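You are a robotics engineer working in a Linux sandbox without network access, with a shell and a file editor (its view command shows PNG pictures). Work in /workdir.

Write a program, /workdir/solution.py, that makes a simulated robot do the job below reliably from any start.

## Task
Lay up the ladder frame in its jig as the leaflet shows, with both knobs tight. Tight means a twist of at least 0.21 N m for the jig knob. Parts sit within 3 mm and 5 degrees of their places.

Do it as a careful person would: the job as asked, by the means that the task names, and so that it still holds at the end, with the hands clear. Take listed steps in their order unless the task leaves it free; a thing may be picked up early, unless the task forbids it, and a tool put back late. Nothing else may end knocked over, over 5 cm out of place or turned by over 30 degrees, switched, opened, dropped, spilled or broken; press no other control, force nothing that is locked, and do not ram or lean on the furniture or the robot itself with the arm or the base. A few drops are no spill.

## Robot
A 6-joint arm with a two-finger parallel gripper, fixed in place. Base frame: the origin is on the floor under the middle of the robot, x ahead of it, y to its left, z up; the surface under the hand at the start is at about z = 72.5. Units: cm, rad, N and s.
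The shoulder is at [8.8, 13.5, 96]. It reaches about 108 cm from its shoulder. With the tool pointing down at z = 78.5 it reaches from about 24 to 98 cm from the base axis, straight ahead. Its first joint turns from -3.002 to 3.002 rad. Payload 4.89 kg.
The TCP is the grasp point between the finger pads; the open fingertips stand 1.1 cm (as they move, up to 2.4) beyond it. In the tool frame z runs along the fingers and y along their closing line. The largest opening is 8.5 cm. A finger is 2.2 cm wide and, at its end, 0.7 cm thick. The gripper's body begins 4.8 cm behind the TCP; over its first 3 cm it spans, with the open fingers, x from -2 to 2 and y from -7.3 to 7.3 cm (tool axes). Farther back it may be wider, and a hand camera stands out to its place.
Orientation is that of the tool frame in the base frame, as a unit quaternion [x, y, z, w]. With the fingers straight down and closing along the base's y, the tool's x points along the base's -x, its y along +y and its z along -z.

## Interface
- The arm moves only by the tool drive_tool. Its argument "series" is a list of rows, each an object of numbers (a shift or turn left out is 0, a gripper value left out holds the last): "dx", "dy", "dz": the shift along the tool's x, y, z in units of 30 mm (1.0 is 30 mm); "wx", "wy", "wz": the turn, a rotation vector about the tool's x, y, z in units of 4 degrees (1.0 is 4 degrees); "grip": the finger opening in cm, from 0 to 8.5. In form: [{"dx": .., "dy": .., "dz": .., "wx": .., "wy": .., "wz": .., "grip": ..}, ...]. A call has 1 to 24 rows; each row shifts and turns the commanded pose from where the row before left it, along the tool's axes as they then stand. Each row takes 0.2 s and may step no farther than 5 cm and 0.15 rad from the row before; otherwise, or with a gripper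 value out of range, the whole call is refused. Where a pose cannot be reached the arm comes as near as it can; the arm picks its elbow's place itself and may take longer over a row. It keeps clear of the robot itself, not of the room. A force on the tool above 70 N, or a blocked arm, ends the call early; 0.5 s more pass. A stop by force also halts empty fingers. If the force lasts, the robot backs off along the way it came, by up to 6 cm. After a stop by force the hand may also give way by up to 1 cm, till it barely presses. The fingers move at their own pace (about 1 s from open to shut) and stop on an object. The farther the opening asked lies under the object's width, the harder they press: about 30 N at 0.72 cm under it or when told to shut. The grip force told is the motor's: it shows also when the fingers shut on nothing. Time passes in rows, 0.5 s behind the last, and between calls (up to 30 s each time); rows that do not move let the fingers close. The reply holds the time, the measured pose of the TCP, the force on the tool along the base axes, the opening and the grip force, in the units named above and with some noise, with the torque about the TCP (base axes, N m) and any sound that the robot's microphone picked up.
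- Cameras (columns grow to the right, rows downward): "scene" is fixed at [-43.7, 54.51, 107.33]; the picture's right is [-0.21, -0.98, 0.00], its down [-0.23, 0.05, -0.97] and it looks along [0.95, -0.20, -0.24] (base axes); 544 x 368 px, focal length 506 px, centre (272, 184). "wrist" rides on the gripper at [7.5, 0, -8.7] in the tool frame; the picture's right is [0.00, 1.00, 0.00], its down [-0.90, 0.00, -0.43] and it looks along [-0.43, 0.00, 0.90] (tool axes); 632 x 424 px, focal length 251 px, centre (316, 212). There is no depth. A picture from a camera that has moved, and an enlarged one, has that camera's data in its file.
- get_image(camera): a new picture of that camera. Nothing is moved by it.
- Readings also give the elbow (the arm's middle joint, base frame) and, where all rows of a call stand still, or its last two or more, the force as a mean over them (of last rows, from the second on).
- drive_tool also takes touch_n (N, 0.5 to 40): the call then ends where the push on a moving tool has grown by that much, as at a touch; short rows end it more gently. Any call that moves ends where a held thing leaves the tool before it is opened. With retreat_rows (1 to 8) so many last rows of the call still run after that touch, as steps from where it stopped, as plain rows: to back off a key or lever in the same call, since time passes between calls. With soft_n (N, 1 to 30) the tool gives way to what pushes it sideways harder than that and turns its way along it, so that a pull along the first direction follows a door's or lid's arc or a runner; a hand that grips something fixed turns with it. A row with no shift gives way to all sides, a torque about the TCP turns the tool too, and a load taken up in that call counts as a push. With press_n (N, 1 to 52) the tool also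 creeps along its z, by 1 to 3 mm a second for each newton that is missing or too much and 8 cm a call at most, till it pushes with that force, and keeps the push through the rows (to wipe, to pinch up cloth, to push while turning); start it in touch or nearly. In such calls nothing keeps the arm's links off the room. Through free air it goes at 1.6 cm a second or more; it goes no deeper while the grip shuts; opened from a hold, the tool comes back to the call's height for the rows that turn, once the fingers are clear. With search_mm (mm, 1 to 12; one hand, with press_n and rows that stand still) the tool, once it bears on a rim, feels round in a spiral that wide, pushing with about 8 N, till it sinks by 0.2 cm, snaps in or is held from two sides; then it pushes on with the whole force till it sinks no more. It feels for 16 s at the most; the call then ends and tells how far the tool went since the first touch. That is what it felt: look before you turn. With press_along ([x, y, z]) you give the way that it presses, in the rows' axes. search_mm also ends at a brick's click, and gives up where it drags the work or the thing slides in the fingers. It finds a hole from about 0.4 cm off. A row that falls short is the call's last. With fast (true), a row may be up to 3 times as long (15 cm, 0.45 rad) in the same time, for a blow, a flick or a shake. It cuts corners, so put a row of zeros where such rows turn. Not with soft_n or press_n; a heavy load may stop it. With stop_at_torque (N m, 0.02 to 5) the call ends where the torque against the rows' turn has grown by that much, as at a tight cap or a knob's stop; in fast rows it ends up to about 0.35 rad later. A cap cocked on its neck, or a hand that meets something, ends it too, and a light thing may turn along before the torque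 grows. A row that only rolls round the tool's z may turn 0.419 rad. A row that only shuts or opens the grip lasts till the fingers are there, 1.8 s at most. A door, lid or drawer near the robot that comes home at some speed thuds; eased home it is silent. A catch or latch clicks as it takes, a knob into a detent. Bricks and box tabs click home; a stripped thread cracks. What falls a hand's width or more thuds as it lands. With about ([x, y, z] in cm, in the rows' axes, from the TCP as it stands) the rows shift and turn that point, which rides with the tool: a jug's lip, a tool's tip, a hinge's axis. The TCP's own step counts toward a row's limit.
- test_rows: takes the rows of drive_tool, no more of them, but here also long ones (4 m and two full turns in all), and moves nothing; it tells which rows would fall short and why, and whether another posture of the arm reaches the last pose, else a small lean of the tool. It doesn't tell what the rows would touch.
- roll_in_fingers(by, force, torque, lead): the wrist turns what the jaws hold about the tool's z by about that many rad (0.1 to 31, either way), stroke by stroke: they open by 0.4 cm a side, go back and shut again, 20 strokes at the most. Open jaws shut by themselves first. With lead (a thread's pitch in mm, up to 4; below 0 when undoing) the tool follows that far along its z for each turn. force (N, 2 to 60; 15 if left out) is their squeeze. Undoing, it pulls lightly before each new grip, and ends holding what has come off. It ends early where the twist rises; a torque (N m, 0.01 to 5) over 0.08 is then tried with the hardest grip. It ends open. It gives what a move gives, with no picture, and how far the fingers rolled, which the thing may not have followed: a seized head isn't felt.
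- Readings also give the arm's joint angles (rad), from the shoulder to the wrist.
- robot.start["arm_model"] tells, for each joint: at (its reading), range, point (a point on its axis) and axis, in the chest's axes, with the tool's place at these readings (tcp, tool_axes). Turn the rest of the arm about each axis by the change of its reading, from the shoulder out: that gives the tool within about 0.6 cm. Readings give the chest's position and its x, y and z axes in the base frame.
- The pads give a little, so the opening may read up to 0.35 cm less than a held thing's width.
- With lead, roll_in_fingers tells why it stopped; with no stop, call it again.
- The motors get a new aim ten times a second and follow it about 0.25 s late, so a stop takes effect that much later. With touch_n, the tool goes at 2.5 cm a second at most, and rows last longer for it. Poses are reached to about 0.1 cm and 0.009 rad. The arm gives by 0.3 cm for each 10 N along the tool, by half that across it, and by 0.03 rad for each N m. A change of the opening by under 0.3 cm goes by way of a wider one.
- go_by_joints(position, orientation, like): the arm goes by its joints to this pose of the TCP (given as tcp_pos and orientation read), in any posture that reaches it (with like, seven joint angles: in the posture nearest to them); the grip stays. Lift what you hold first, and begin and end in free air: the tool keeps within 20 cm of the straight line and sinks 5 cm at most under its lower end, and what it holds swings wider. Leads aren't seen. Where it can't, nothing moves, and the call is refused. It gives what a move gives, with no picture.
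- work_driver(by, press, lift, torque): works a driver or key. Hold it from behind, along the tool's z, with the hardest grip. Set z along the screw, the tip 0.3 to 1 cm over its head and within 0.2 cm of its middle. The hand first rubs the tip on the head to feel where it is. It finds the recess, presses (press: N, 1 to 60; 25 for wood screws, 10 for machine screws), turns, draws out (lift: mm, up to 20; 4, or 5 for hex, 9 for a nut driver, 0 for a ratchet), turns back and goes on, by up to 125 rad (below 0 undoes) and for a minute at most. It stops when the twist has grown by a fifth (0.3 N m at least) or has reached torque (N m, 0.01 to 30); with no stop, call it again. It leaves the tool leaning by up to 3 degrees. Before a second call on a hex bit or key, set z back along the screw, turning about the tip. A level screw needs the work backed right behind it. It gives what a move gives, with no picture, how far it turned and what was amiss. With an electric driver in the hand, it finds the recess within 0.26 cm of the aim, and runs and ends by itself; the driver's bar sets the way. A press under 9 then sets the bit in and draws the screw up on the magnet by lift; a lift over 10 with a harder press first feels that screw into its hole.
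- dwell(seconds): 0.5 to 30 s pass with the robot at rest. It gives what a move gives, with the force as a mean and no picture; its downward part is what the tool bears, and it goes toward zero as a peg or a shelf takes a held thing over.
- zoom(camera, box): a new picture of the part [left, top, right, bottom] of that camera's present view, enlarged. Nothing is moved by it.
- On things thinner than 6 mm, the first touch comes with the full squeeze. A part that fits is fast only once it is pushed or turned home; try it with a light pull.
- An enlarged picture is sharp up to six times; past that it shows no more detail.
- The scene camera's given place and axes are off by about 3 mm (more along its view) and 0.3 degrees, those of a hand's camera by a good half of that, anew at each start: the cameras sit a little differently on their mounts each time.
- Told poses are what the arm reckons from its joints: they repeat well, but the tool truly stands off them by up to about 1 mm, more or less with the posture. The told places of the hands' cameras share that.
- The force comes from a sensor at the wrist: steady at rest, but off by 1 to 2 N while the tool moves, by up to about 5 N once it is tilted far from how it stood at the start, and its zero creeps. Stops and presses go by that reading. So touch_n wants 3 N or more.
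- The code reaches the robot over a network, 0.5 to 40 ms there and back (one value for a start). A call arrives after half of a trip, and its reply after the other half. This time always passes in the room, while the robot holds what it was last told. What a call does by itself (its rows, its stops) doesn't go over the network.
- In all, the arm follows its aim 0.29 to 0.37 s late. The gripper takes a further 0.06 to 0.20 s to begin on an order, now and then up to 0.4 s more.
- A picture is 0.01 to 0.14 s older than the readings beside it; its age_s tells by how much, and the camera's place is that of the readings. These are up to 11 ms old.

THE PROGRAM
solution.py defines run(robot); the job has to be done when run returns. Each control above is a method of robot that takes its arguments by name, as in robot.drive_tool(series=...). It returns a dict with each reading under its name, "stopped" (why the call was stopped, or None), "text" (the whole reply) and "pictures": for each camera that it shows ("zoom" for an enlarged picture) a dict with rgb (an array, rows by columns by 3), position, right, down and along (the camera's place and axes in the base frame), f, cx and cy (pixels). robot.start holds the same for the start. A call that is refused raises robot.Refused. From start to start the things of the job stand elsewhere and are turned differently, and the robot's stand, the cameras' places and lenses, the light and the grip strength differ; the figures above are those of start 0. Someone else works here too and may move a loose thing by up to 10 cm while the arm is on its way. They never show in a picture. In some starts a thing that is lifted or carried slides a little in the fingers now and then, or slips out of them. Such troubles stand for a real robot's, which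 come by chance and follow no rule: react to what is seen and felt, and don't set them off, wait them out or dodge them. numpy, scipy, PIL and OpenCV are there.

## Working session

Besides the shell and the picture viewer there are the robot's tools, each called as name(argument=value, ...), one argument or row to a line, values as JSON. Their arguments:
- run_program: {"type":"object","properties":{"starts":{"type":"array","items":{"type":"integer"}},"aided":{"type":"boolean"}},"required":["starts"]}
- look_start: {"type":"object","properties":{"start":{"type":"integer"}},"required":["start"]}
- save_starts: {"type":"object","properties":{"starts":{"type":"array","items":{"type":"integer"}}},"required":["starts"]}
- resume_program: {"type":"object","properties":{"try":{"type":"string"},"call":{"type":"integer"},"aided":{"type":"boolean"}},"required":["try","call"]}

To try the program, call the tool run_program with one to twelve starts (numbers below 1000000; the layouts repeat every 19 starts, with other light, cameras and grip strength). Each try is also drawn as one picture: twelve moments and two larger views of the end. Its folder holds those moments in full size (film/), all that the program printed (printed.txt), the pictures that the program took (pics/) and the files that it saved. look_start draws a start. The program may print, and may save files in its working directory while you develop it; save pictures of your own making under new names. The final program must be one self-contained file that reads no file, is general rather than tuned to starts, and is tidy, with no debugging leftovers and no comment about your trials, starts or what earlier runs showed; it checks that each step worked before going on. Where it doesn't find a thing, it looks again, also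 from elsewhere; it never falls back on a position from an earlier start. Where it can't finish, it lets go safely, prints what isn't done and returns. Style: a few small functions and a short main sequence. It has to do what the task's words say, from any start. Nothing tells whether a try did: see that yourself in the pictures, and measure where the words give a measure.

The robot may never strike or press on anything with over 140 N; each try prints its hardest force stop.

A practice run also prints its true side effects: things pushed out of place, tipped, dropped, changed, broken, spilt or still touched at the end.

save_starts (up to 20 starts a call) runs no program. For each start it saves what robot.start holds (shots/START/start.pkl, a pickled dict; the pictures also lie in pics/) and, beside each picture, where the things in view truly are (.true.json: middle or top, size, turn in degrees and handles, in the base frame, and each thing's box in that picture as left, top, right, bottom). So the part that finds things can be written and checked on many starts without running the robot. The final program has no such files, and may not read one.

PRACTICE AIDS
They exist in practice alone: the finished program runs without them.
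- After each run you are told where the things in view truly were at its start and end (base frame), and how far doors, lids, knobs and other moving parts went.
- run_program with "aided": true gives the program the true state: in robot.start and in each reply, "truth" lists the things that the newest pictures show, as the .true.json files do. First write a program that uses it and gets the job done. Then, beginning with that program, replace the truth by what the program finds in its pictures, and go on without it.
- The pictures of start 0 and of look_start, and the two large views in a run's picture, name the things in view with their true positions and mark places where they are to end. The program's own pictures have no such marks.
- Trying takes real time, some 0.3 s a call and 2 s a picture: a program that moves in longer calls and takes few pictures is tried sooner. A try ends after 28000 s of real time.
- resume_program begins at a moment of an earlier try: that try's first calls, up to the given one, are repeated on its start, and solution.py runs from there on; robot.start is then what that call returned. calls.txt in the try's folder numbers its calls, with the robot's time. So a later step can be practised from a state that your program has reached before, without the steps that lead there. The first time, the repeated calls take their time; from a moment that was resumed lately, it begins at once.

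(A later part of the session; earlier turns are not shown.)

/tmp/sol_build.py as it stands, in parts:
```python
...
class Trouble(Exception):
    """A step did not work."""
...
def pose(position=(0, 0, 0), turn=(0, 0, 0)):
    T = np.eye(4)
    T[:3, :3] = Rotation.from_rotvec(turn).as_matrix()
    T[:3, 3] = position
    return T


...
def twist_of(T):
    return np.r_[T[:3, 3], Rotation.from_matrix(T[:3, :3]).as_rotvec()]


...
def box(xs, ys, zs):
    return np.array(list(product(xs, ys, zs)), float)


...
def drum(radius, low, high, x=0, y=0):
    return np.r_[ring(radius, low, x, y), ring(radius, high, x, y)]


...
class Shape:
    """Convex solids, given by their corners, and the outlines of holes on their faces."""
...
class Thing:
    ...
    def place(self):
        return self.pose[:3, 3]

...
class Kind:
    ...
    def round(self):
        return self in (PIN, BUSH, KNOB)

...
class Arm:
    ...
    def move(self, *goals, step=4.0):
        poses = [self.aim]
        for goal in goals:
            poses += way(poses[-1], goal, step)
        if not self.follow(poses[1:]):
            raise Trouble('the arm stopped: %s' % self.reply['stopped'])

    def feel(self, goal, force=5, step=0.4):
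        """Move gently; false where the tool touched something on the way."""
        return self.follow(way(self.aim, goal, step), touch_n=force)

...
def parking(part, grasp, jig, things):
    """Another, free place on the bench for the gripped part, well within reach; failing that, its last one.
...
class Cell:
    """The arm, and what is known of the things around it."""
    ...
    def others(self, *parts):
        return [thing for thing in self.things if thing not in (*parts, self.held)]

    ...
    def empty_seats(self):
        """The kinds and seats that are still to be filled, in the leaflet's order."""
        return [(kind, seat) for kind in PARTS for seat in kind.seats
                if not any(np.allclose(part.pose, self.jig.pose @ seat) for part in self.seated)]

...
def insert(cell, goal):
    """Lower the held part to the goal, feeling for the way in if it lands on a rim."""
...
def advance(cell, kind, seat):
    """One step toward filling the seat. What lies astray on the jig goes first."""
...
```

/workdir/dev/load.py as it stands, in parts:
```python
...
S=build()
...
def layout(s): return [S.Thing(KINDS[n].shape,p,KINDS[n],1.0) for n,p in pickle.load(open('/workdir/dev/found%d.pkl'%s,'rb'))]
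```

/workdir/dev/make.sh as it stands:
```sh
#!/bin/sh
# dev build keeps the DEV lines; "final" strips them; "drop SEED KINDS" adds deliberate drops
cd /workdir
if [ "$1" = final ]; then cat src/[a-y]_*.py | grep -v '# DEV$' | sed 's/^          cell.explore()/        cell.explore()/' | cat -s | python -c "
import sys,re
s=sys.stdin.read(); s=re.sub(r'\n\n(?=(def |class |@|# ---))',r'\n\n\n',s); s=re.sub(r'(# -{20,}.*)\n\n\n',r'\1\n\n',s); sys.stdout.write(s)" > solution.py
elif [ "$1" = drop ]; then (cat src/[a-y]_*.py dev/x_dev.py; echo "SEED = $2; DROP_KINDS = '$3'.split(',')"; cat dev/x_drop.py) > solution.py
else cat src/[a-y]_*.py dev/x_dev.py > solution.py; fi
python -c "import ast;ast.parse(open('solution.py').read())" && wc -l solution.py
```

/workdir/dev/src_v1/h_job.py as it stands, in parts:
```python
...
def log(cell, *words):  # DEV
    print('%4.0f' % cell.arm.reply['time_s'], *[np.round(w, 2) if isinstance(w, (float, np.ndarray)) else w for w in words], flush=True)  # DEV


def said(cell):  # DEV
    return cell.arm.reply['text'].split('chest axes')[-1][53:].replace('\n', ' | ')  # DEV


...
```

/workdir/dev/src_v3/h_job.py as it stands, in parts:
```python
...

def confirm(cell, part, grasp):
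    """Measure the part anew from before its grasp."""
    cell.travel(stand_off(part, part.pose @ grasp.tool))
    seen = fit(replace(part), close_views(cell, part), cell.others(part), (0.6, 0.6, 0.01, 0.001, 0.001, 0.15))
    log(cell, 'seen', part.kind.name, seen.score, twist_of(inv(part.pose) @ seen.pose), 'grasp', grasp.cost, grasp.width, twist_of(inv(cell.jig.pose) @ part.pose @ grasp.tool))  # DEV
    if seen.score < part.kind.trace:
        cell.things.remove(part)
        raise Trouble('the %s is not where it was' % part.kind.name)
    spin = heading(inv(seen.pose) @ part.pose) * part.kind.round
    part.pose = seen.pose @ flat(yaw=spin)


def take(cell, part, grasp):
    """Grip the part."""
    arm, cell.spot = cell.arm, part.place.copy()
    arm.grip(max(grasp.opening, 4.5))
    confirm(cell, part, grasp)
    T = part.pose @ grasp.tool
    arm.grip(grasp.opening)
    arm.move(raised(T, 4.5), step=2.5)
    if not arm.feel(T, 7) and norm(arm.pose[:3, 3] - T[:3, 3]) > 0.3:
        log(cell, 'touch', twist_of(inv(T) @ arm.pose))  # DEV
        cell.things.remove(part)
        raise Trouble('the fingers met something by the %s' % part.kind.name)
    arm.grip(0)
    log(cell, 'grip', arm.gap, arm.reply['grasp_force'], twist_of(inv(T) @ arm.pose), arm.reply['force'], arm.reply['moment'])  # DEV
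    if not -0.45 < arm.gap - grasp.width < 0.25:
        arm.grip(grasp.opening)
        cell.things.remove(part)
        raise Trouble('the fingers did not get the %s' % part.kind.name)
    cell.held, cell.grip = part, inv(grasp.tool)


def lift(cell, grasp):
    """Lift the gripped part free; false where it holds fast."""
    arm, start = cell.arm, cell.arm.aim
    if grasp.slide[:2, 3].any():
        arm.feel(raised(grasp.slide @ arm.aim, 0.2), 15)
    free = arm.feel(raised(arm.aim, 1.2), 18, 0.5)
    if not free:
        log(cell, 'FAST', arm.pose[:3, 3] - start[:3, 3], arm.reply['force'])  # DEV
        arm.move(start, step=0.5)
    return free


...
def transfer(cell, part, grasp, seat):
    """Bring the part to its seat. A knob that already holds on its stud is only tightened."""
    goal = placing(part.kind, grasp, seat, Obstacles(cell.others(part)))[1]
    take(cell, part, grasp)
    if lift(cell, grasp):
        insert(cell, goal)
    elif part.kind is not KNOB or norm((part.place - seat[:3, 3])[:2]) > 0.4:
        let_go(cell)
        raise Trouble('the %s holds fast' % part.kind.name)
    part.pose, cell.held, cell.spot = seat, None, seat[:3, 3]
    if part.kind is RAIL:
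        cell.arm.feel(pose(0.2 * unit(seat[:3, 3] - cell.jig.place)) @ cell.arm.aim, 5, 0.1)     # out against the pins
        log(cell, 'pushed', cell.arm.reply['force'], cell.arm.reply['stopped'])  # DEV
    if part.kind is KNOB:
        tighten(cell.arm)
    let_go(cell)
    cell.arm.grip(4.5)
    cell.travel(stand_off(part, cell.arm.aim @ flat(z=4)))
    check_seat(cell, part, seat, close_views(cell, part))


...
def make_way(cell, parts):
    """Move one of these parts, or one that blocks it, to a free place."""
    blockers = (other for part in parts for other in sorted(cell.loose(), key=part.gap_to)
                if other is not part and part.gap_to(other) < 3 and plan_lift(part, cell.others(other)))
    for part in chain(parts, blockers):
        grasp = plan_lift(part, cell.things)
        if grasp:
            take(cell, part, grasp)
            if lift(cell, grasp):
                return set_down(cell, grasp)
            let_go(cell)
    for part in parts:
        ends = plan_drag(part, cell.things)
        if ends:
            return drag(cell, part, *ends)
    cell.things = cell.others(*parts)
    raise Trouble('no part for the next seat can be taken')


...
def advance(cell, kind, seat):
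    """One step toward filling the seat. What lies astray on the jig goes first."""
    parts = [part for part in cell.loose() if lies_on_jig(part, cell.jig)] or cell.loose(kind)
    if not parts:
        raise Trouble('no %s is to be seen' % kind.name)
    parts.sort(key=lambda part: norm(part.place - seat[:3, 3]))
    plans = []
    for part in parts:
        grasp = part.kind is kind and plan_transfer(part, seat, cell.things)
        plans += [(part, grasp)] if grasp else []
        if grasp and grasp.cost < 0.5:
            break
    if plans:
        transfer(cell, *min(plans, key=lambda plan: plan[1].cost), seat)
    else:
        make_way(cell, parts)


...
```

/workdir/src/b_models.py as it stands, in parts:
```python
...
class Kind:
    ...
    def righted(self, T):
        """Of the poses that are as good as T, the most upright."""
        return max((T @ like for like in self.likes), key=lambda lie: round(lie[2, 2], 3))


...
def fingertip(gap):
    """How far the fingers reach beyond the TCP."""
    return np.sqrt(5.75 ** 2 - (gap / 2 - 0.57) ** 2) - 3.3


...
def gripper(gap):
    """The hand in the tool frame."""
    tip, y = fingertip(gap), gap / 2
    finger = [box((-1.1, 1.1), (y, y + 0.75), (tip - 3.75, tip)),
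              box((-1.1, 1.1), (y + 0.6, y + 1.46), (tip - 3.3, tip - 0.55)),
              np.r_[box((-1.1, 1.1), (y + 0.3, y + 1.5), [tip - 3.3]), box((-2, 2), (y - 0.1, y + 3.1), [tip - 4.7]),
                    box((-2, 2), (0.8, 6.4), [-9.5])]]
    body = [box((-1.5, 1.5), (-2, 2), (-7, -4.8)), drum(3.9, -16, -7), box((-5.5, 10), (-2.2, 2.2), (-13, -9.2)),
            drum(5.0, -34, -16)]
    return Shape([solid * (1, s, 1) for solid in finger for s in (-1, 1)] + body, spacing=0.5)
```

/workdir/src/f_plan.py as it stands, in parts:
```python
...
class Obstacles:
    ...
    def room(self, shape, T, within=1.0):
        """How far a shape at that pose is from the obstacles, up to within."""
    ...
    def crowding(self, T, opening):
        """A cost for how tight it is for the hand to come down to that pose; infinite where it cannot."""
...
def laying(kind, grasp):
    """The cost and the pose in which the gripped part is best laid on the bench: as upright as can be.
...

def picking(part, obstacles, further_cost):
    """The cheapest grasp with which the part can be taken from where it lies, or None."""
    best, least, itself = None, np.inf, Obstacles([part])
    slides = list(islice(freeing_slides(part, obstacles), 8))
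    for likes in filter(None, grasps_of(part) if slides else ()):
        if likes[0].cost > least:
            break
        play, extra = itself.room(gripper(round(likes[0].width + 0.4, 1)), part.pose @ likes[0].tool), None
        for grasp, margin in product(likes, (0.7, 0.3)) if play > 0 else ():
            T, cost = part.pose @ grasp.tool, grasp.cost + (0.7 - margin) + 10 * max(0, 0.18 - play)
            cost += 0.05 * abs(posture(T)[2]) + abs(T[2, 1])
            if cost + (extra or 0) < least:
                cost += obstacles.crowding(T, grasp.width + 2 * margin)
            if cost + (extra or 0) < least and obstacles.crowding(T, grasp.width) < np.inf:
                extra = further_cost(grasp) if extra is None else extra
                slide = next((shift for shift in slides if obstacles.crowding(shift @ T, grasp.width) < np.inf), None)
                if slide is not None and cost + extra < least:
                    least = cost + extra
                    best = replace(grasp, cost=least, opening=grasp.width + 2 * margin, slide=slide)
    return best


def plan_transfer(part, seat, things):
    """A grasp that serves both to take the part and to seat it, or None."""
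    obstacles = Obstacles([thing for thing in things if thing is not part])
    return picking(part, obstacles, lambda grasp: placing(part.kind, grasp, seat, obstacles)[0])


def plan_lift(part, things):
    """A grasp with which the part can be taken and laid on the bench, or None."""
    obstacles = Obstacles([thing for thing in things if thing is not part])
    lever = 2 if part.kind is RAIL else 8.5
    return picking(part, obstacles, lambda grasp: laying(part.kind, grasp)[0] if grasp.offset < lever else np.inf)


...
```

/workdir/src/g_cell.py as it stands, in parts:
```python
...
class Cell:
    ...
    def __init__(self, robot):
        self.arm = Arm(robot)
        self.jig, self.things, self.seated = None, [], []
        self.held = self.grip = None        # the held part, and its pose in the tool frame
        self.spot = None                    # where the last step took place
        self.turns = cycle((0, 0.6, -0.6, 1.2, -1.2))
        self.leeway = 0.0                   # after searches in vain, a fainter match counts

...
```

```bash
cd /workdir; cat > /tmp/t71.py <<'E'
import sys,time; sys.path.insert(0,'/workdir/dev')
from load import *
inv=np.linalg.inv
old=len(sys.argv)>2
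if old:
    import functools
    @functools.lru_cache(None)
    def gripper(gap):
        tip, y = S.fingertip(gap), gap / 2; box=S.box; drum=S.drum
        finger = [box((-1.1, 1.1), (y, y + 0.75), (tip - 3.75, tip)),
              box((-1.1, 1.1), (y + 0.6, y + 1.46), (tip - 3.3, tip - 0.55)),
              np.r_[box((-1.1, 1.1), (y + 0.3, y + 1.5), [tip - 3.3]), box((-2, 2), (y - 0.1, y + 3.1), [tip - 4.7]),
                    box((-2, 2), (0.8, 6.4), [-9.5])]]
        body = [box((-1.5, 1.5), (-2, 2), (-7, -4.8)), drum(3.9, -16, -7), box((-5.5, 10), (-2.2, 2.2), (-13, -9.2)),
            drum(5.0, -34, -16)]
        return S.Shape([solid * (1, s, 1) for solid in finger for s in (-1, 1)] + body, spacing=0.5)
    S.gripper=gripper
ev=[]
def transfer(cell,part,grasp,seat):
    ev.append('%s:%.1f'%(part.kind.name[:3],grasp.cost)); part.pose=seat; cell.seated.append(part)
def take(cell,part,grasp): cell.held=part
def set_down(cell,grasp):
    part=cell.held; part.pose=part.kind.righted(S.parking(part,grasp,cell.jig,cell.things)); cell.held=None; ev.append('PARK-%s:%.1f'%(part.kind.name[:3],grasp.cost))
def drag(cell,part,a,b): part.pose=b@inv(a)@part.pose; ev.append('DRAG-'+part.kind.name[:3])
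S.transfer,S.take,S.set_down,S.drag,S.lift=transfer,take,set_down,drag,lambda *a:True
def job(things):
    cell=S.Cell.__new__(S.Cell); cell.things=things; cell.jig=next(t for t in things if t.kind is S.JIG); cell.seated=[]; cell.held=None; cell.snags=[]
    ev.clear()
    try:
        for _ in range(40):
            if not cell.empty_seats(): break
            kind,seat=cell.empty_seats()[0]; S.advance(cell,kind,cell.jig.pose@seat)
    except S.Trouble as e: ev.append('TROUBLE %s'%e)
    return ' '.join(ev)
if __name__=='__main__':
    for s in eval(sys.argv[1]):
        t=time.time(); print(s,job(layout(s)),'%.0fs'%(time.time()-t),flush=True)
E
python - <<'E'
def sub(f,a,b):
    s=open(f).read(); assert s.count(a)==1,(f,a,s.count(a)); open(f,'w').write(s.replace(a,b))
sub('src/b_models.py',"box((-2, 2), (0.8, 6.4), [-9.5])]]","box((-2, 2), (0.8, 6.7), (-9.5, -6.9 - 0.35 * y))]]")
E
export OMP_NUM_THREADS=1 OPENBLAS_NUM_THREADS=1
(timeout 560 python /tmp/t71.py 'range(19)' old > /tmp/old.txt 2>&1 &); timeout 560 python /tmp/t71.py 'range(19)' > /tmp/new.txt 2>&1; sleep 5; paste -d'\n' /tmp/old.txt /tmp/new.txt
```

```text
0 pin:0.1 pin:0.0 pin:0.1 pin:0.1 rai:0.3 rai:0.3 end:0.1 end:0.2 cro:0.2 bus:0.2 bus:0.2 bus:0.6 PARK-bus:3.9 bus:1.3 lug:0.1 lug:0.1 cla:2.2 cla:2.3 kno:0.2 PARK-kno:0.2 kno:0.2 43s
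0 pin:0.1 pin:0.0 pin:0.1 pin:0.1 rai:0.3 rai:0.3 end:0.1 end:0.2 cro:0.2 bus:0.2 bus:0.2 bus:0.6 PARK-bus:3.9 bus:1.3 lug:0.1 lug:0.1 cla:2.2 cla:2.3 kno:0.2 PARK-kno:0.2 kno:0.2 42s
1 pin:0.1 pin:0.1 pin:0.1 pin:0.1 rai:0.3 rai:0.3 end:0.1 end:0.1 cro:0.1 bus:0.3 bus:0.2 bus:0.2 bus:0.2 lug:0.1 lug:0.1 cla:0.3 cla:0.3 kno:0.2 kno:0.2 4s
1 pin:0.1 pin:0.1 pin:0.1 pin:0.1 rai:0.3 rai:0.3 end:0.1 end:0.1 cro:0.1 bus:0.3 bus:0.2 bus:0.2 bus:0.2 lug:0.1 lug:0.1 cla:0.5 cla:0.3 kno:0.2 kno:0.2 4s
2 pin:0.1 pin:0.1 pin:0.1 pin:0.1 rai:0.3 rai:0.3 end:0.1 end:0.1 cro:0.1 bus:0.2 bus:0.4 bus:0.2 bus:0.3 lug:0.1 lug:0.1 cla:0.2 cla:0.7 kno:0.2 kno:0.2 4s
2 pin:0.1 pin:0.1 pin:0.1 pin:0.1 rai:0.3 rai:0.3 end:0.1 end:0.1 cro:0.1 bus:0.2 bus:0.4 bus:0.2 bus:0.3 lug:0.1 lug:0.1 cla:0.2 cla:0.7 kno:0.2 kno:0.2 4s
3 pin:0.1 pin:0.0 pin:0.1 pin:0.1 rai:0.3 rai:0.3 end:0.1 end:0.2 cro:0.1 bus:0.2 bus:0.2 bus:0.2 bus:0.3 TROUBLE no part for the next seat can be taken 83s
3 pin:0.1 pin:0.0 pin:0.1 pin:0.1 rai:0.3 rai:0.3 end:0.1 end:0.2 cro:0.1 bus:0.2 bus:0.2 bus:0.2 bus:0.3 TROUBLE no part for the next seat can be taken 83s
4 pin:0.1 pin:0.1 pin:0.1 PARK-pin:4.2 pin:1.4 rai:0.3 rai:0.3 end:0.1 end:0.1 cro:0.1 bus:0.2 bus:0.2 bus:0.2 bus:0.8 lug:0.1 lug:0.1 cla:0.3 cla:0.9 kno:0.2 kno:0.2 59s
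4 pin:0.1 pin:0.1 pin:0.1 PARK-pin:4.2 pin:1.4 rai:0.3 rai:0.3 end:0.1 end:0.1 cro:0.1 bus:0.2 bus:0.2 bus:0.2 bus:0.8 lug:0.1 lug:0.1 cla:0.3 cla:1.2 kno:0.2 kno:0.2 58s
5 pin:0.0 pin:0.1 pin:0.1 pin:0.1 rai:0.4 rai:0.8 end:0.2 end:0.1 cro:0.1 bus:0.4 bus:0.2 bus:0.2 bus:0.9 lug:0.1 lug:0.1 cla:0.8 cla:2.1 kno:0.1 PARK-kno:0.2 kno:0.1 12s
5 pin:0.0 pin:0.1 pin:0.1 pin:0.1 rai:0.4 rai:0.8 end:0.2 end:0.1 cro:0.1 bus:0.4 bus:0.2 bus:0.2 bus:0.9 lug:0.1 lug:0.1 cla:0.8 cla:2.2 kno:0.1 PARK-kno:0.2 kno:0.1 12s
6 pin:0.1 pin:0.1 pin:0.1 pin:0.1 rai:0.3 rai:0.3 end:0.1 end:0.1 cro:0.1 bus:0.2 bus:0.2 bus:0.2 bus:1.0 lug:0.1 lug:0.1 cla:0.7 PARK-cla:2.5 cla:0.2 kno:0.2 kno:0.2 29s
6 pin:0.1 pin:0.1 pin:0.1 pin:0.1 rai:0.3 rai:0.3 end:0.1 end:0.1 cro:0.1 bus:0.2 bus:0.2 bus:0.2 bus:1.0 lug:0.1 lug:0.1 cla:0.7 PARK-cla:2.5 cla:0.2 kno:0.2 kno:0.2 29s
7 pin:0.0 pin:0.1 pin:0.1 pin:0.1 rai:0.3 rai:0.3 end:0.1 end:0.2 cro:0.1 bus:0.2 bus:0.5 bus:0.2 bus:0.3 lug:0.1 lug:0.1 cla:0.7 cla:2.4 kno:0.1 PARK-kno:0.4 kno:0.1 14s
7 pin:0.0 pin:0.1 pin:0.1 pin:0.1 rai:0.3 rai:0.3 end:0.1 end:0.2 cro:0.1 bus:0.2 bus:0.5 bus:0.2 bus:0.3 lug:0.1 lug:0.1 cla:0.7 cla:2.7 kno:0.2 PARK-kno:0.4 kno:0.1 14s
8 pin:0.1 pin:0.1 pin:0.0 PARK-pin:6.7 pin:1.4 rai:0.3 rai:0.3 end:0.3 end:0.2 cro:0.2 bus:0.3 bus:0.2 bus:0.2 bus:1.2 lug:0.1 lug:0.1 cla:0.3 cla:0.3 PARK-kno:0.6 kno:0.2 PARK-kno:0.2 kno:0.2 77s
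8 pin:0.1 pin:0.1 pin:0.0 PARK-pin:6.7 pin:1.4 rai:0.3 rai:0.3 end:0.3 end:0.2 cro:0.2 bus:0.3 bus:0.2 bus:0.2 bus:1.2 lug:0.1 lug:0.1 cla:0.3 cla:0.3 PARK-kno:0.6 kno:0.2 PARK-kno:0.2 kno:0.2 79s
9 pin:0.1 pin:0.1 pin:0.0 pin:0.1 rai:0.4 rai:0.3 end:0.1 end:0.2 cro:0.3 bus:0.2 bus:0.2 bus:0.2 PARK-cla:0.7 bus:1.5 lug:0.1 lug:0.1 cla:0.3 cla:0.7 kno:0.2 kno:0.2 41s
9 pin:0.1 pin:0.1 pin:0.0 pin:0.1 rai:0.4 rai:0.3 end:0.1 end:0.2 cro:0.3 bus:0.2 bus:0.2 bus:0.2 PARK-cla:0.7 bus:1.5 lug:0.1 lug:0.1 cla:0.3 cla:0.7 kno:0.2 kno:0.2 42s
10 pin:0.1 pin:0.1 pin:0.1 pin:0.1 rai:0.3 rai:0.3 end:0.1 end:0.2 cro:0.1 bus:0.2 bus:0.2 bus:0.2 bus:0.3 lug:0.1 lug:0.2 cla:0.9 PARK-cla:2.4 cla:0.2 kno:0.2 PARK-kno:0.5 kno:0.2 18s
10 pin:0.1 pin:0.1 pin:0.1 pin:0.1 rai:0.3 rai:0.3 end:0.1 end:0.2 cro:0.1 bus:0.2 bus:0.2 bus:0.2 bus:0.3 lug:0.1 lug:0.2 cla:0.9 PARK-cla:2.4 cla:0.2 kno:0.2 PARK-kno:0.5 kno:0.2 18s
11 pin:0.1 pin:0.1 pin:0.1 pin:0.1 rai:0.3 rai:0.3 end:0.1 end:0.3 cro:0.1 bus:0.2 bus:0.2 bus:0.2 bus:0.3 lug:0.1 lug:0.1 cla:0.3 cla:0.8 kno:0.2 kno:0.2 4s
11 pin:0.1 pin:0.1 pin:0.1 pin:0.1 rai:0.3 rai:0.3 end:0.1 end:0.3 cro:0.1 bus:0.2 bus:0.2 bus:0.2 bus:0.3 lug:0.1 lug:0.1 cla:0.3 cla:0.8 kno:0.2 kno:0.2 4s
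12 pin:0.1 pin:0.1 pin:0.1 pin:0.3 rai:0.3 rai:0.3 end:0.1 end:0.1 cro:0.1 bus:0.2 bus:0.4 bus:0.2 bus:0.3 lug:0.1 lug:0.1 cla:0.7 cla:0.9 kno:0.2 kno:0.2 5s
12 pin:0.1 pin:0.1 pin:0.1 pin:0.3 rai:0.3 rai:0.3 end:0.1 end:0.1 cro:0.1 bus:0.2 bus:0.4 bus:0.2 bus:0.3 lug:0.1 lug:0.1 cla:0.7 cla:1.1 kno:0.2 kno:0.2 5s
13 pin:0.0 pin:0.1 pin:0.1 pin:0.2 rai:0.3 rai:0.3 end:0.1 end:0.3 cro:0.2 bus:0.2 bus:0.4 bus:0.4 bus:0.9 lug:0.1 lug:0.3 cla:0.7 cla:0.9 kno:0.1 PARK-kno:0.6 kno:0.1 12s
13 pin:0.0 pin:0.1 pin:0.1 pin:0.2 rai:0.3 rai:0.3 end:0.1 end:0.3 cro:0.2 bus:0.2 bus:0.4 bus:0.4 bus:0.9 lug:0.1 lug:0.3 cla:0.7 cla:1.0 kno:0.1 PARK-kno:0.6 kno:0.1 12s
14 pin:0.1 pin:0.1 pin:0.1 pin:0.1 rai:0.3 rai:0.3 end:0.1 end:0.2 cro:0.1 bus:0.3 bus:0.2 bus:0.2 bus:0.3 TROUBLE no part for the next seat can be taken 117s
14 pin:0.1 pin:0.1 pin:0.1 pin:0.1 rai:0.3 rai:0.3 end:0.1 end:0.2 cro:0.1 bus:0.3 bus:0.2 bus:0.2 bus:0.3 TROUBLE no part for the next seat can be taken 119s
```

```bash
cd /workdir; python - <<'E'
def sub(f,a,b,n=1):
    s=open(f).read(); assert s.count(a)==n,(f,a,s.count(a)); open(f,'w').write(s.replace(a,b))
f='src/f_plan.py'
sub(f,'''def picking(part, obstacles, further_cost):
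''','''def is_spent(T, misses):
    """Whether a grasp at about that pose has already failed twice."""
    return sum(norm(T[:3, 3] - miss[:3, 3]) < 1.2 and abs(T[:3, 1] @ miss[:3, 1]) > 0.9 for miss in misses) > 1


def picking(part, obstacles, misses, further_cost):
''')
sub(f,'''            if cost + (extra or 0) < least:
                cost += obstacles.crowding(T, grasp.width + 2 * margin)
''','''            if cost + (extra or 0) < least:
                cost += np.inf if is_spent(T, misses) else obstacles.crowding(T, grasp.width + 2 * margin)
''')
sub(f,'def plan_transfer(part, seat, things):','def plan_transfer(part, seat, things, misses):')
sub(f,'picking(part, obstacles, lambda grasp: placing','picking(part, obstacles, misses, lambda grasp: placing')
sub(f,'def plan_lift(part, things):','def plan_lift(part, things, misses=()):')
sub(f,'''    return picking(part, obstacles, lambda grasp: laying(part.kind, grasp)[0] if grasp.offset < lever else np.inf)
''','''    return picking(part, obstacles, misses, lambda grasp: laying(part.kind, grasp)[0] if grasp.offset < lever else np.inf)
''')
f='src/g_cell.py'
sub(f,'''        self.turns = cycle''','''        self.misses = []                    # the poses of the tool at which a grasp has failed
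        self.turns = cycle''')
f='src/h_job.py'
sub(f,'''def confirm(cell, part, grasp):
''','''def missed(cell, part, grasp, why):
    """Note that the grasp has failed, and that the part has to be found anew."""
    cell.misses.append(part.pose @ grasp.tool)
    cell.things.remove(part)
    return Trouble(why % part.kind.name)


def confirm(cell, part, grasp):
''')
sub(f,'''        cell.things.remove(part)
        raise Trouble('the %s is not where it was' % part.kind.name)
''','''        raise missed(cell, part, grasp, 'the %s is not where it was')
''')
sub(f,'''        cell.things.remove(part)
        raise Trouble('the fingers met something by the %s' % part.kind.name)
''','''        raise missed(cell, part, grasp, 'the fingers met something by the %s')
''')
sub(f,'''        cell.things.remove(part)
        raise Trouble('the fingers did not get the %s' % part.kind.name)
''','''        raise missed(cell, part, grasp, 'the fingers did not get the %s')
''')
sub(f,'''        raise Trouble('the %s holds fast' % part.kind.name)
''','''        raise missed(cell, part, grasp, 'the %s holds fast')
''')
sub(f,'grasp = plan_lift(part, cell.things)','grasp = plan_lift(part, cell.things, cell.misses)')
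sub(f,'plan_transfer(part, seat, cell.things)','plan_transfer(part, seat, cell.things, cell.misses)')
sub(f,"log(cell, 'FAST', arm.pose[:3, 3] - start[:3, 3], arm.reply['force'])","log(cell, 'FAST', arm.pose[:3, 3] - start[:3, 3], arm.reply['force'], arm.gap, said(cell))")
E
sed -i 's/cell.snags=\[\]/cell.misses=[]/' /tmp/t71.py
cat > /tmp/t72.py <<'E'
import sys; runs=sys.argv[1:]; sys.argv=sys.argv[:1]; sys.path.insert(0,'/tmp')
from t71 import *
for r in runs:
    f=sorted(glob.glob('/workdir/runs/*_start%s/state_*.pkl'%r))[0]; lens,rows=pickle.load(open(f,'rb'))
    t=time.time(); print(r,int(r)%19,job([S.Thing(KINDS[k].shape,np.array(T),KINDS[k],1.0) for k,T,_ in rows]),'%.0fs'%(time.time()-t),flush=True)
E
export OMP_NUM_THREADS=1 OPENBLAS_NUM_THREADS=1
(python /tmp/t72.py 402 413 414 > /tmp/a.txt 2>&1 &); python /tmp/t72.py 415 416 417 418 > /tmp/b.txt 2>&1; sleep 3; cat /tmp/a.txt /tmp/b.txt; python dev/picat.py 033_start416 275 325; grep -E ' 2(8|9)[0-9]\.[0-9] s' runs/033_start416/calls.txt
```

```text
402 3 pin:0.0 pin:0.1 pin:0.1 pin:0.0 rai:0.3 rai:0.3 end:0.1 end:0.2 cro:0.1 bus:0.2 bus:0.3 bus:0.2 bus:0.3 lug:0.1 lug:0.1 cla:0.3 PARK-cla:3.0 cla:0.2 kno:0.1 PARK-kno:0.6 kno:0.1 16s
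413 14 pin:0.0 pin:0.1 pin:0.0 pin:0.0 rai:0.3 rai:0.3 end:0.1 end:0.2 cro:0.1 bus:0.3 bus:0.2 bus:0.2 bus:0.3 lug:0.1 lug:0.1 cla:0.3 cla:0.3 kno:0.2 PARK-kno:0.2 kno:0.1 6s
414 15 pin:0.1 pin:0.1 pin:0.1 pin:0.0 rai:0.4 rai:0.6 end:0.1 end:0.1 cro:0.1 bus:0.2 bus:0.2 bus:0.2 bus:1.8 lug:0.1 lug:0.1 cla:0.3 cla:0.5 kno:0.2 kno:0.1 11s
415 16 pin:0.0 pin:0.0 pin:0.1 pin:0.0 rai:0.5 rai:0.3 end:0.1 end:0.2 cro:0.2 bus:0.2 bus:0.2 bus:0.2 bus:1.3 lug:0.1 lug:0.1 cla:0.2 cla:0.6 kno:0.1 PARK-kno:0.2 kno:0.1 40s
416 17 pin:0.1 pin:0.2 pin:0.0 pin:0.3 rai:0.3 rai:0.3 end:0.1 end:0.1 cro:0.1 bus:0.3 bus:0.4 bus:0.6 bus:1.7 lug:0.1 lug:0.1 cla:0.2 cla:1.1 kno:0.1 kno:0.1 16s
417 18 pin:0.0 pin:0.1 pin:0.1 pin:0.0 rai:0.3 rai:0.3 end:0.1 end:0.1 cro:0.1 bus:0.3 bus:0.2 bus:0.2 bus:1.1 lug:0.1 lug:0.1 cla:0.3 cla:0.3 kno:0.1 PARK-kno:0.6 kno:0.1 9s
418 0 pin:0.1 pin:0.0 pin:0.0 pin:0.0 rai:0.3 rai:0.3 end:0.1 end:0.2 cro:0.2 bus:0.2 bus:0.2 bus:0.6 PARK-bus:3.9 bus:1.3 lug:0.1 lug:0.1 cla:1.5 cla:2.2 kno:0.2 PARK-kno:0.2 kno:0.2 39s
/workdir/runs/033_start416/pics/169_wrist.png /workdir/runs/033_start416/pics/170_zoom.png /workdir/runs/033_start416/pics/183_wrist.png /workdir/runs/033_start416/pics/185_wrist.png /workdir/runs/033_start416/pics/188_wrist.png /workdir/runs/033_start416/pics/190_wrist.png /workdir/runs/033_start416/pics/191_zoom.png /workdir/runs/033_start416/pics/193_wrist.png /workdir/runs/033_start416/pics/194_zoom.png
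143 280.8 s drive_tool
144 280.8 s get_image
145 280.8 s zoom
146 282.1 s drive_tool
147 283.4 s drive_tool
148 286.4 s drive_tool
149 287.9 s drive_tool
150 289.7 s drive_tool
151 291.2 s drive_tool
152 293.6 s drive_tool
153 295.0 s drive_tool
154 296.7 s drive_tool
155 298.5 s drive_tool
```

```bash
cd /workdir; python - <<'E'
def sub(f,a,b,n=1):
    s=open(f).read(); assert s.count(a)==n,(f,a,s.count(a)); open(f,'w').write(s.replace(a,b))
f='src/h_job.py'
sub(f,'''def missed(cell, part, grasp, why):
    """Note that the grasp has failed, and that the part has to be found anew."""
    cell.misses.append(part.pose @ grasp.tool)
    cell.things.remove(part)
''','''def lost(cell, part, why):
    """The trouble with a part that has to be found anew."""
    cell.things.remove(part)
''')
sub(f,'raise missed(cell, part, grasp, ','raise lost(cell, part, ',4)
sub(f,'''    cell.things.remove(part)
    raise Trouble('the %s does not sit right' % part.kind.name)
''','''    raise lost(cell, part, 'the %s does not sit right')
''')
sub(f,'''    """Grip the part."""
    arm, cell.spot = cell.arm, part.place.copy()
''','''    """Grip the part. The grasp counts as a miss till the part is lifted."""
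    arm, cell.spot = cell.arm, part.place.copy()
    cell.misses.append(part.pose @ grasp.tool)
''')
sub(f,'''    if not free:
        log(cell, 'FAST\'''','''    if free:
        cell.misses.pop()
    else:
        log(cell, 'FAST\'''')
sub(f,"        arm.move(start, step=0.5)\n    return free","        arm.feel(start, 25, 0.5)\n    return free")
sub('src/f_plan.py','''    return picking(part, obstacles, misses, lambda grasp: laying(part.kind, grasp)[0] if grasp.offset < lever else np.inf)
''','''    return picking(part, obstacles, misses,
                   lambda grasp: laying(part.kind, grasp)[0] if grasp.offset < lever else np.inf)
''')
E
sed -n '/^def lost/,/^def let_go/p' src/h_job.py
cat > /tmp/t73.py <<'E'
import sys; sys.path.insert(0,'/tmp')
from t71 import *
f=[f for f in sorted(glob.glob('/workdir/runs/033_start418/state_*.pkl'))][-1]; print(f); lens,rows=pickle.load(open(f,'rb'))
things=[S.Thing(KINDS[k].shape,np.array(T),KINDS[k],1.0) for k,T,_ in rows]
cell=S.Cell.__new__(S.Cell); cell.things=things; cell.jig=things[0]; cell.seated=[x for x,r in zip(things,rows) if r[2]]; cell.held=None; cell.misses=[]
def fail(cell,part,grasp,seat=None):
    T=part.pose@grasp.tool; cell.misses.append(T); ob=S.Obstacles(cell.others(part))
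    print('transfer' if seat is not None else 'lift',S.twist_of(inv(cell.jig.pose)@T),'cost %.2f'%grasp.cost,'open',grasp.opening,'room %.2f'%ob.room(S.gripper(round(grasp.opening,1)),T),flush=True)
    raise S.Trouble('x')
S.transfer=S.take=fail
for _ in range(16):
    kind,seat=cell.empty_seats()[0]
    try: S.advance(cell,kind,cell.jig.pose@seat)
    except S.Trouble as e: pass
print(ev)
E
time python /tmp/t73.py
```

```text
def lost(cell, part, why):
    """The trouble with a part that has to be found anew."""
    cell.things.remove(part)
    return Trouble(why % part.kind.name)


def confirm(cell, part, grasp):
    """Measure the part anew from before its grasp."""
    cell.travel(stand_off(part, part.pose @ grasp.tool))
    seen = fit(replace(part), close_views(cell, part), cell.others(part), (0.6, 0.6, 0.01, 0.001, 0.001, 0.15))
    log(cell, 'seen', part.kind.name, seen.score, twist_of(inv(part.pose) @ seen.pose), 'grasp', grasp.cost, grasp.width, twist_of(inv(cell.jig.pose) @ part.pose @ grasp.tool))  # DEV
    if seen.score < part.kind.trace:
        raise lost(cell, part, 'the %s is not where it was')
    spin = heading(inv(seen.pose) @ part.pose) * part.kind.round
    part.pose = seen.pose @ flat(yaw=spin)


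def take(cell, part, grasp):
    """Grip the part. The grasp counts as a miss till the part is lifted."""
    arm, cell.spot = cell.arm, part.place.copy()
    cell.misses.append(part.pose @ grasp.tool)
    arm.grip(max(grasp.opening, 4.5))
    confirm(cell, part, grasp)
    T = part.pose @ grasp.tool
    arm.grip(grasp.opening)
    arm.move(raised(T, 4.5), step=2.5)
    if not arm.feel(T, 7) and norm(arm.pose[:3, 3] - T[:3, 3]) > 0.3:
        log(cell, 'touch', twist_of(inv(T) @ arm.pose))  # DEV
        raise lost(cell, part, 'the fingers met something by the %s')
    arm.grip(0)
    log(cell, 'grip', arm.gap, arm.reply['grasp_force'], twist_of(inv(T) @ arm.pose), arm.reply['force'], arm.reply['moment'])  # DEV
    if not -0.45 < arm.gap - grasp.width < 0.25:
        arm.grip(grasp.opening)
        raise lost(cell, part, 'the fingers did not get the %s')
    cell.held, cell.grip = part, inv(grasp.tool)


def lift(cell, grasp):
    """Lift the gripped part free; false where it holds fast."""
    arm, start = cell.arm, cell.arm.aim
    if grasp.slide[:2, 3].any():
        arm.feel(raised(grasp.slide @ arm.aim, 0.2), 15)
    free = arm.feel(raised(arm.aim, 1.2), 18, 0.5)
    if free:
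        cell.misses.pop()
    else:
        log(cell, 'FAST', arm.pose[:3, 3] - start[:3, 3], arm.reply['force'], arm.gap, said(cell))  # DEV
        arm.feel(start, 25, 0.5)
    return free


def let_go(cell):
/workdir/runs/033_start418/state_0624.6.pkl
transfer [ -9.188 -15.961  -0.726  -0.051  -2.84   -0.008] cost 1.51 open 3.9 room 0.26
transfer [ -9.188 -15.961  -0.726  -0.051  -2.84   -0.008] cost 1.51 open 3.9 room 0.26
transfer [-13.61  -15.801  -0.724   0.051   2.842  -0.008] cost 1.72 open 3.1 room 0.28
transfer [-13.61  -15.801  -0.724   0.051   2.842  -0.008] cost 1.72 open 3.1 room 0.28
transfer [-10.351 -15.919  -0.305  -0.049  -2.69   -0.011] cost 2.06 open 3.1 room 0.44
transfer [-10.351 -15.919  -0.305  -0.049  -2.69   -0.011] cost 2.06 open 3.1 room 0.44
transfer [-12.45  -15.843  -0.305   3.054  -0.055   0.7  ] cost 2.11 open 3.1 room 0.34
transfer [-12.45  -15.843  -0.305   3.054  -0.055   0.7  ] cost 2.11 open 3.1 room 0.34
transfer [ 12.179 -15.514  -0.834  -0.47   -2.956  -0.035] cost 2.15 open 3.1 room 0.23
transfer [ 12.179 -15.514  -0.834  -0.47   -2.956  -0.035] cost 2.15 open 3.1 room 0.23
lift [ -6.902 -16.043  -0.943  -0.057  -3.14   -0.   ] cost 1.65 open 3.9 room 0.41
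lift [ -6.902 -16.043  -0.943  -0.057  -3.14   -0.   ] cost 1.65 open 3.9 room 0.41
lift [ -5.403 -16.097  -0.943  -0.057  -3.14   -0.   ] cost 1.94 open 3.9 room 0.45
lift [ -5.403 -16.097  -0.943  -0.057  -3.14   -0.   ] cost 1.94 open 3.9 room 0.45
lift [-15.896 -15.718  -0.942  -0.057  -3.14   -0.   ] cost 1.96 open 3.1 room 0.40
lift [-15.896 -15.718  -0.942  -0.057  -3.14   -0.   ] cost 1.96 open 3.1 room 0.40
[]
real	1m2.754s
user	1m2.383s
sys	0m0.528s
```

```bash
cd /workdir; sh dev/make.sh final; python /tmp/lint.py; rm -rf dev/src_v4; cp -r src dev/src_v4; cp solution.py dev/final_v4.py; sh dev/make.sh
```

```text
1491 solution.py
unused def run
unused const _
long __init__ 25
['log(']
1555 solution.py
```

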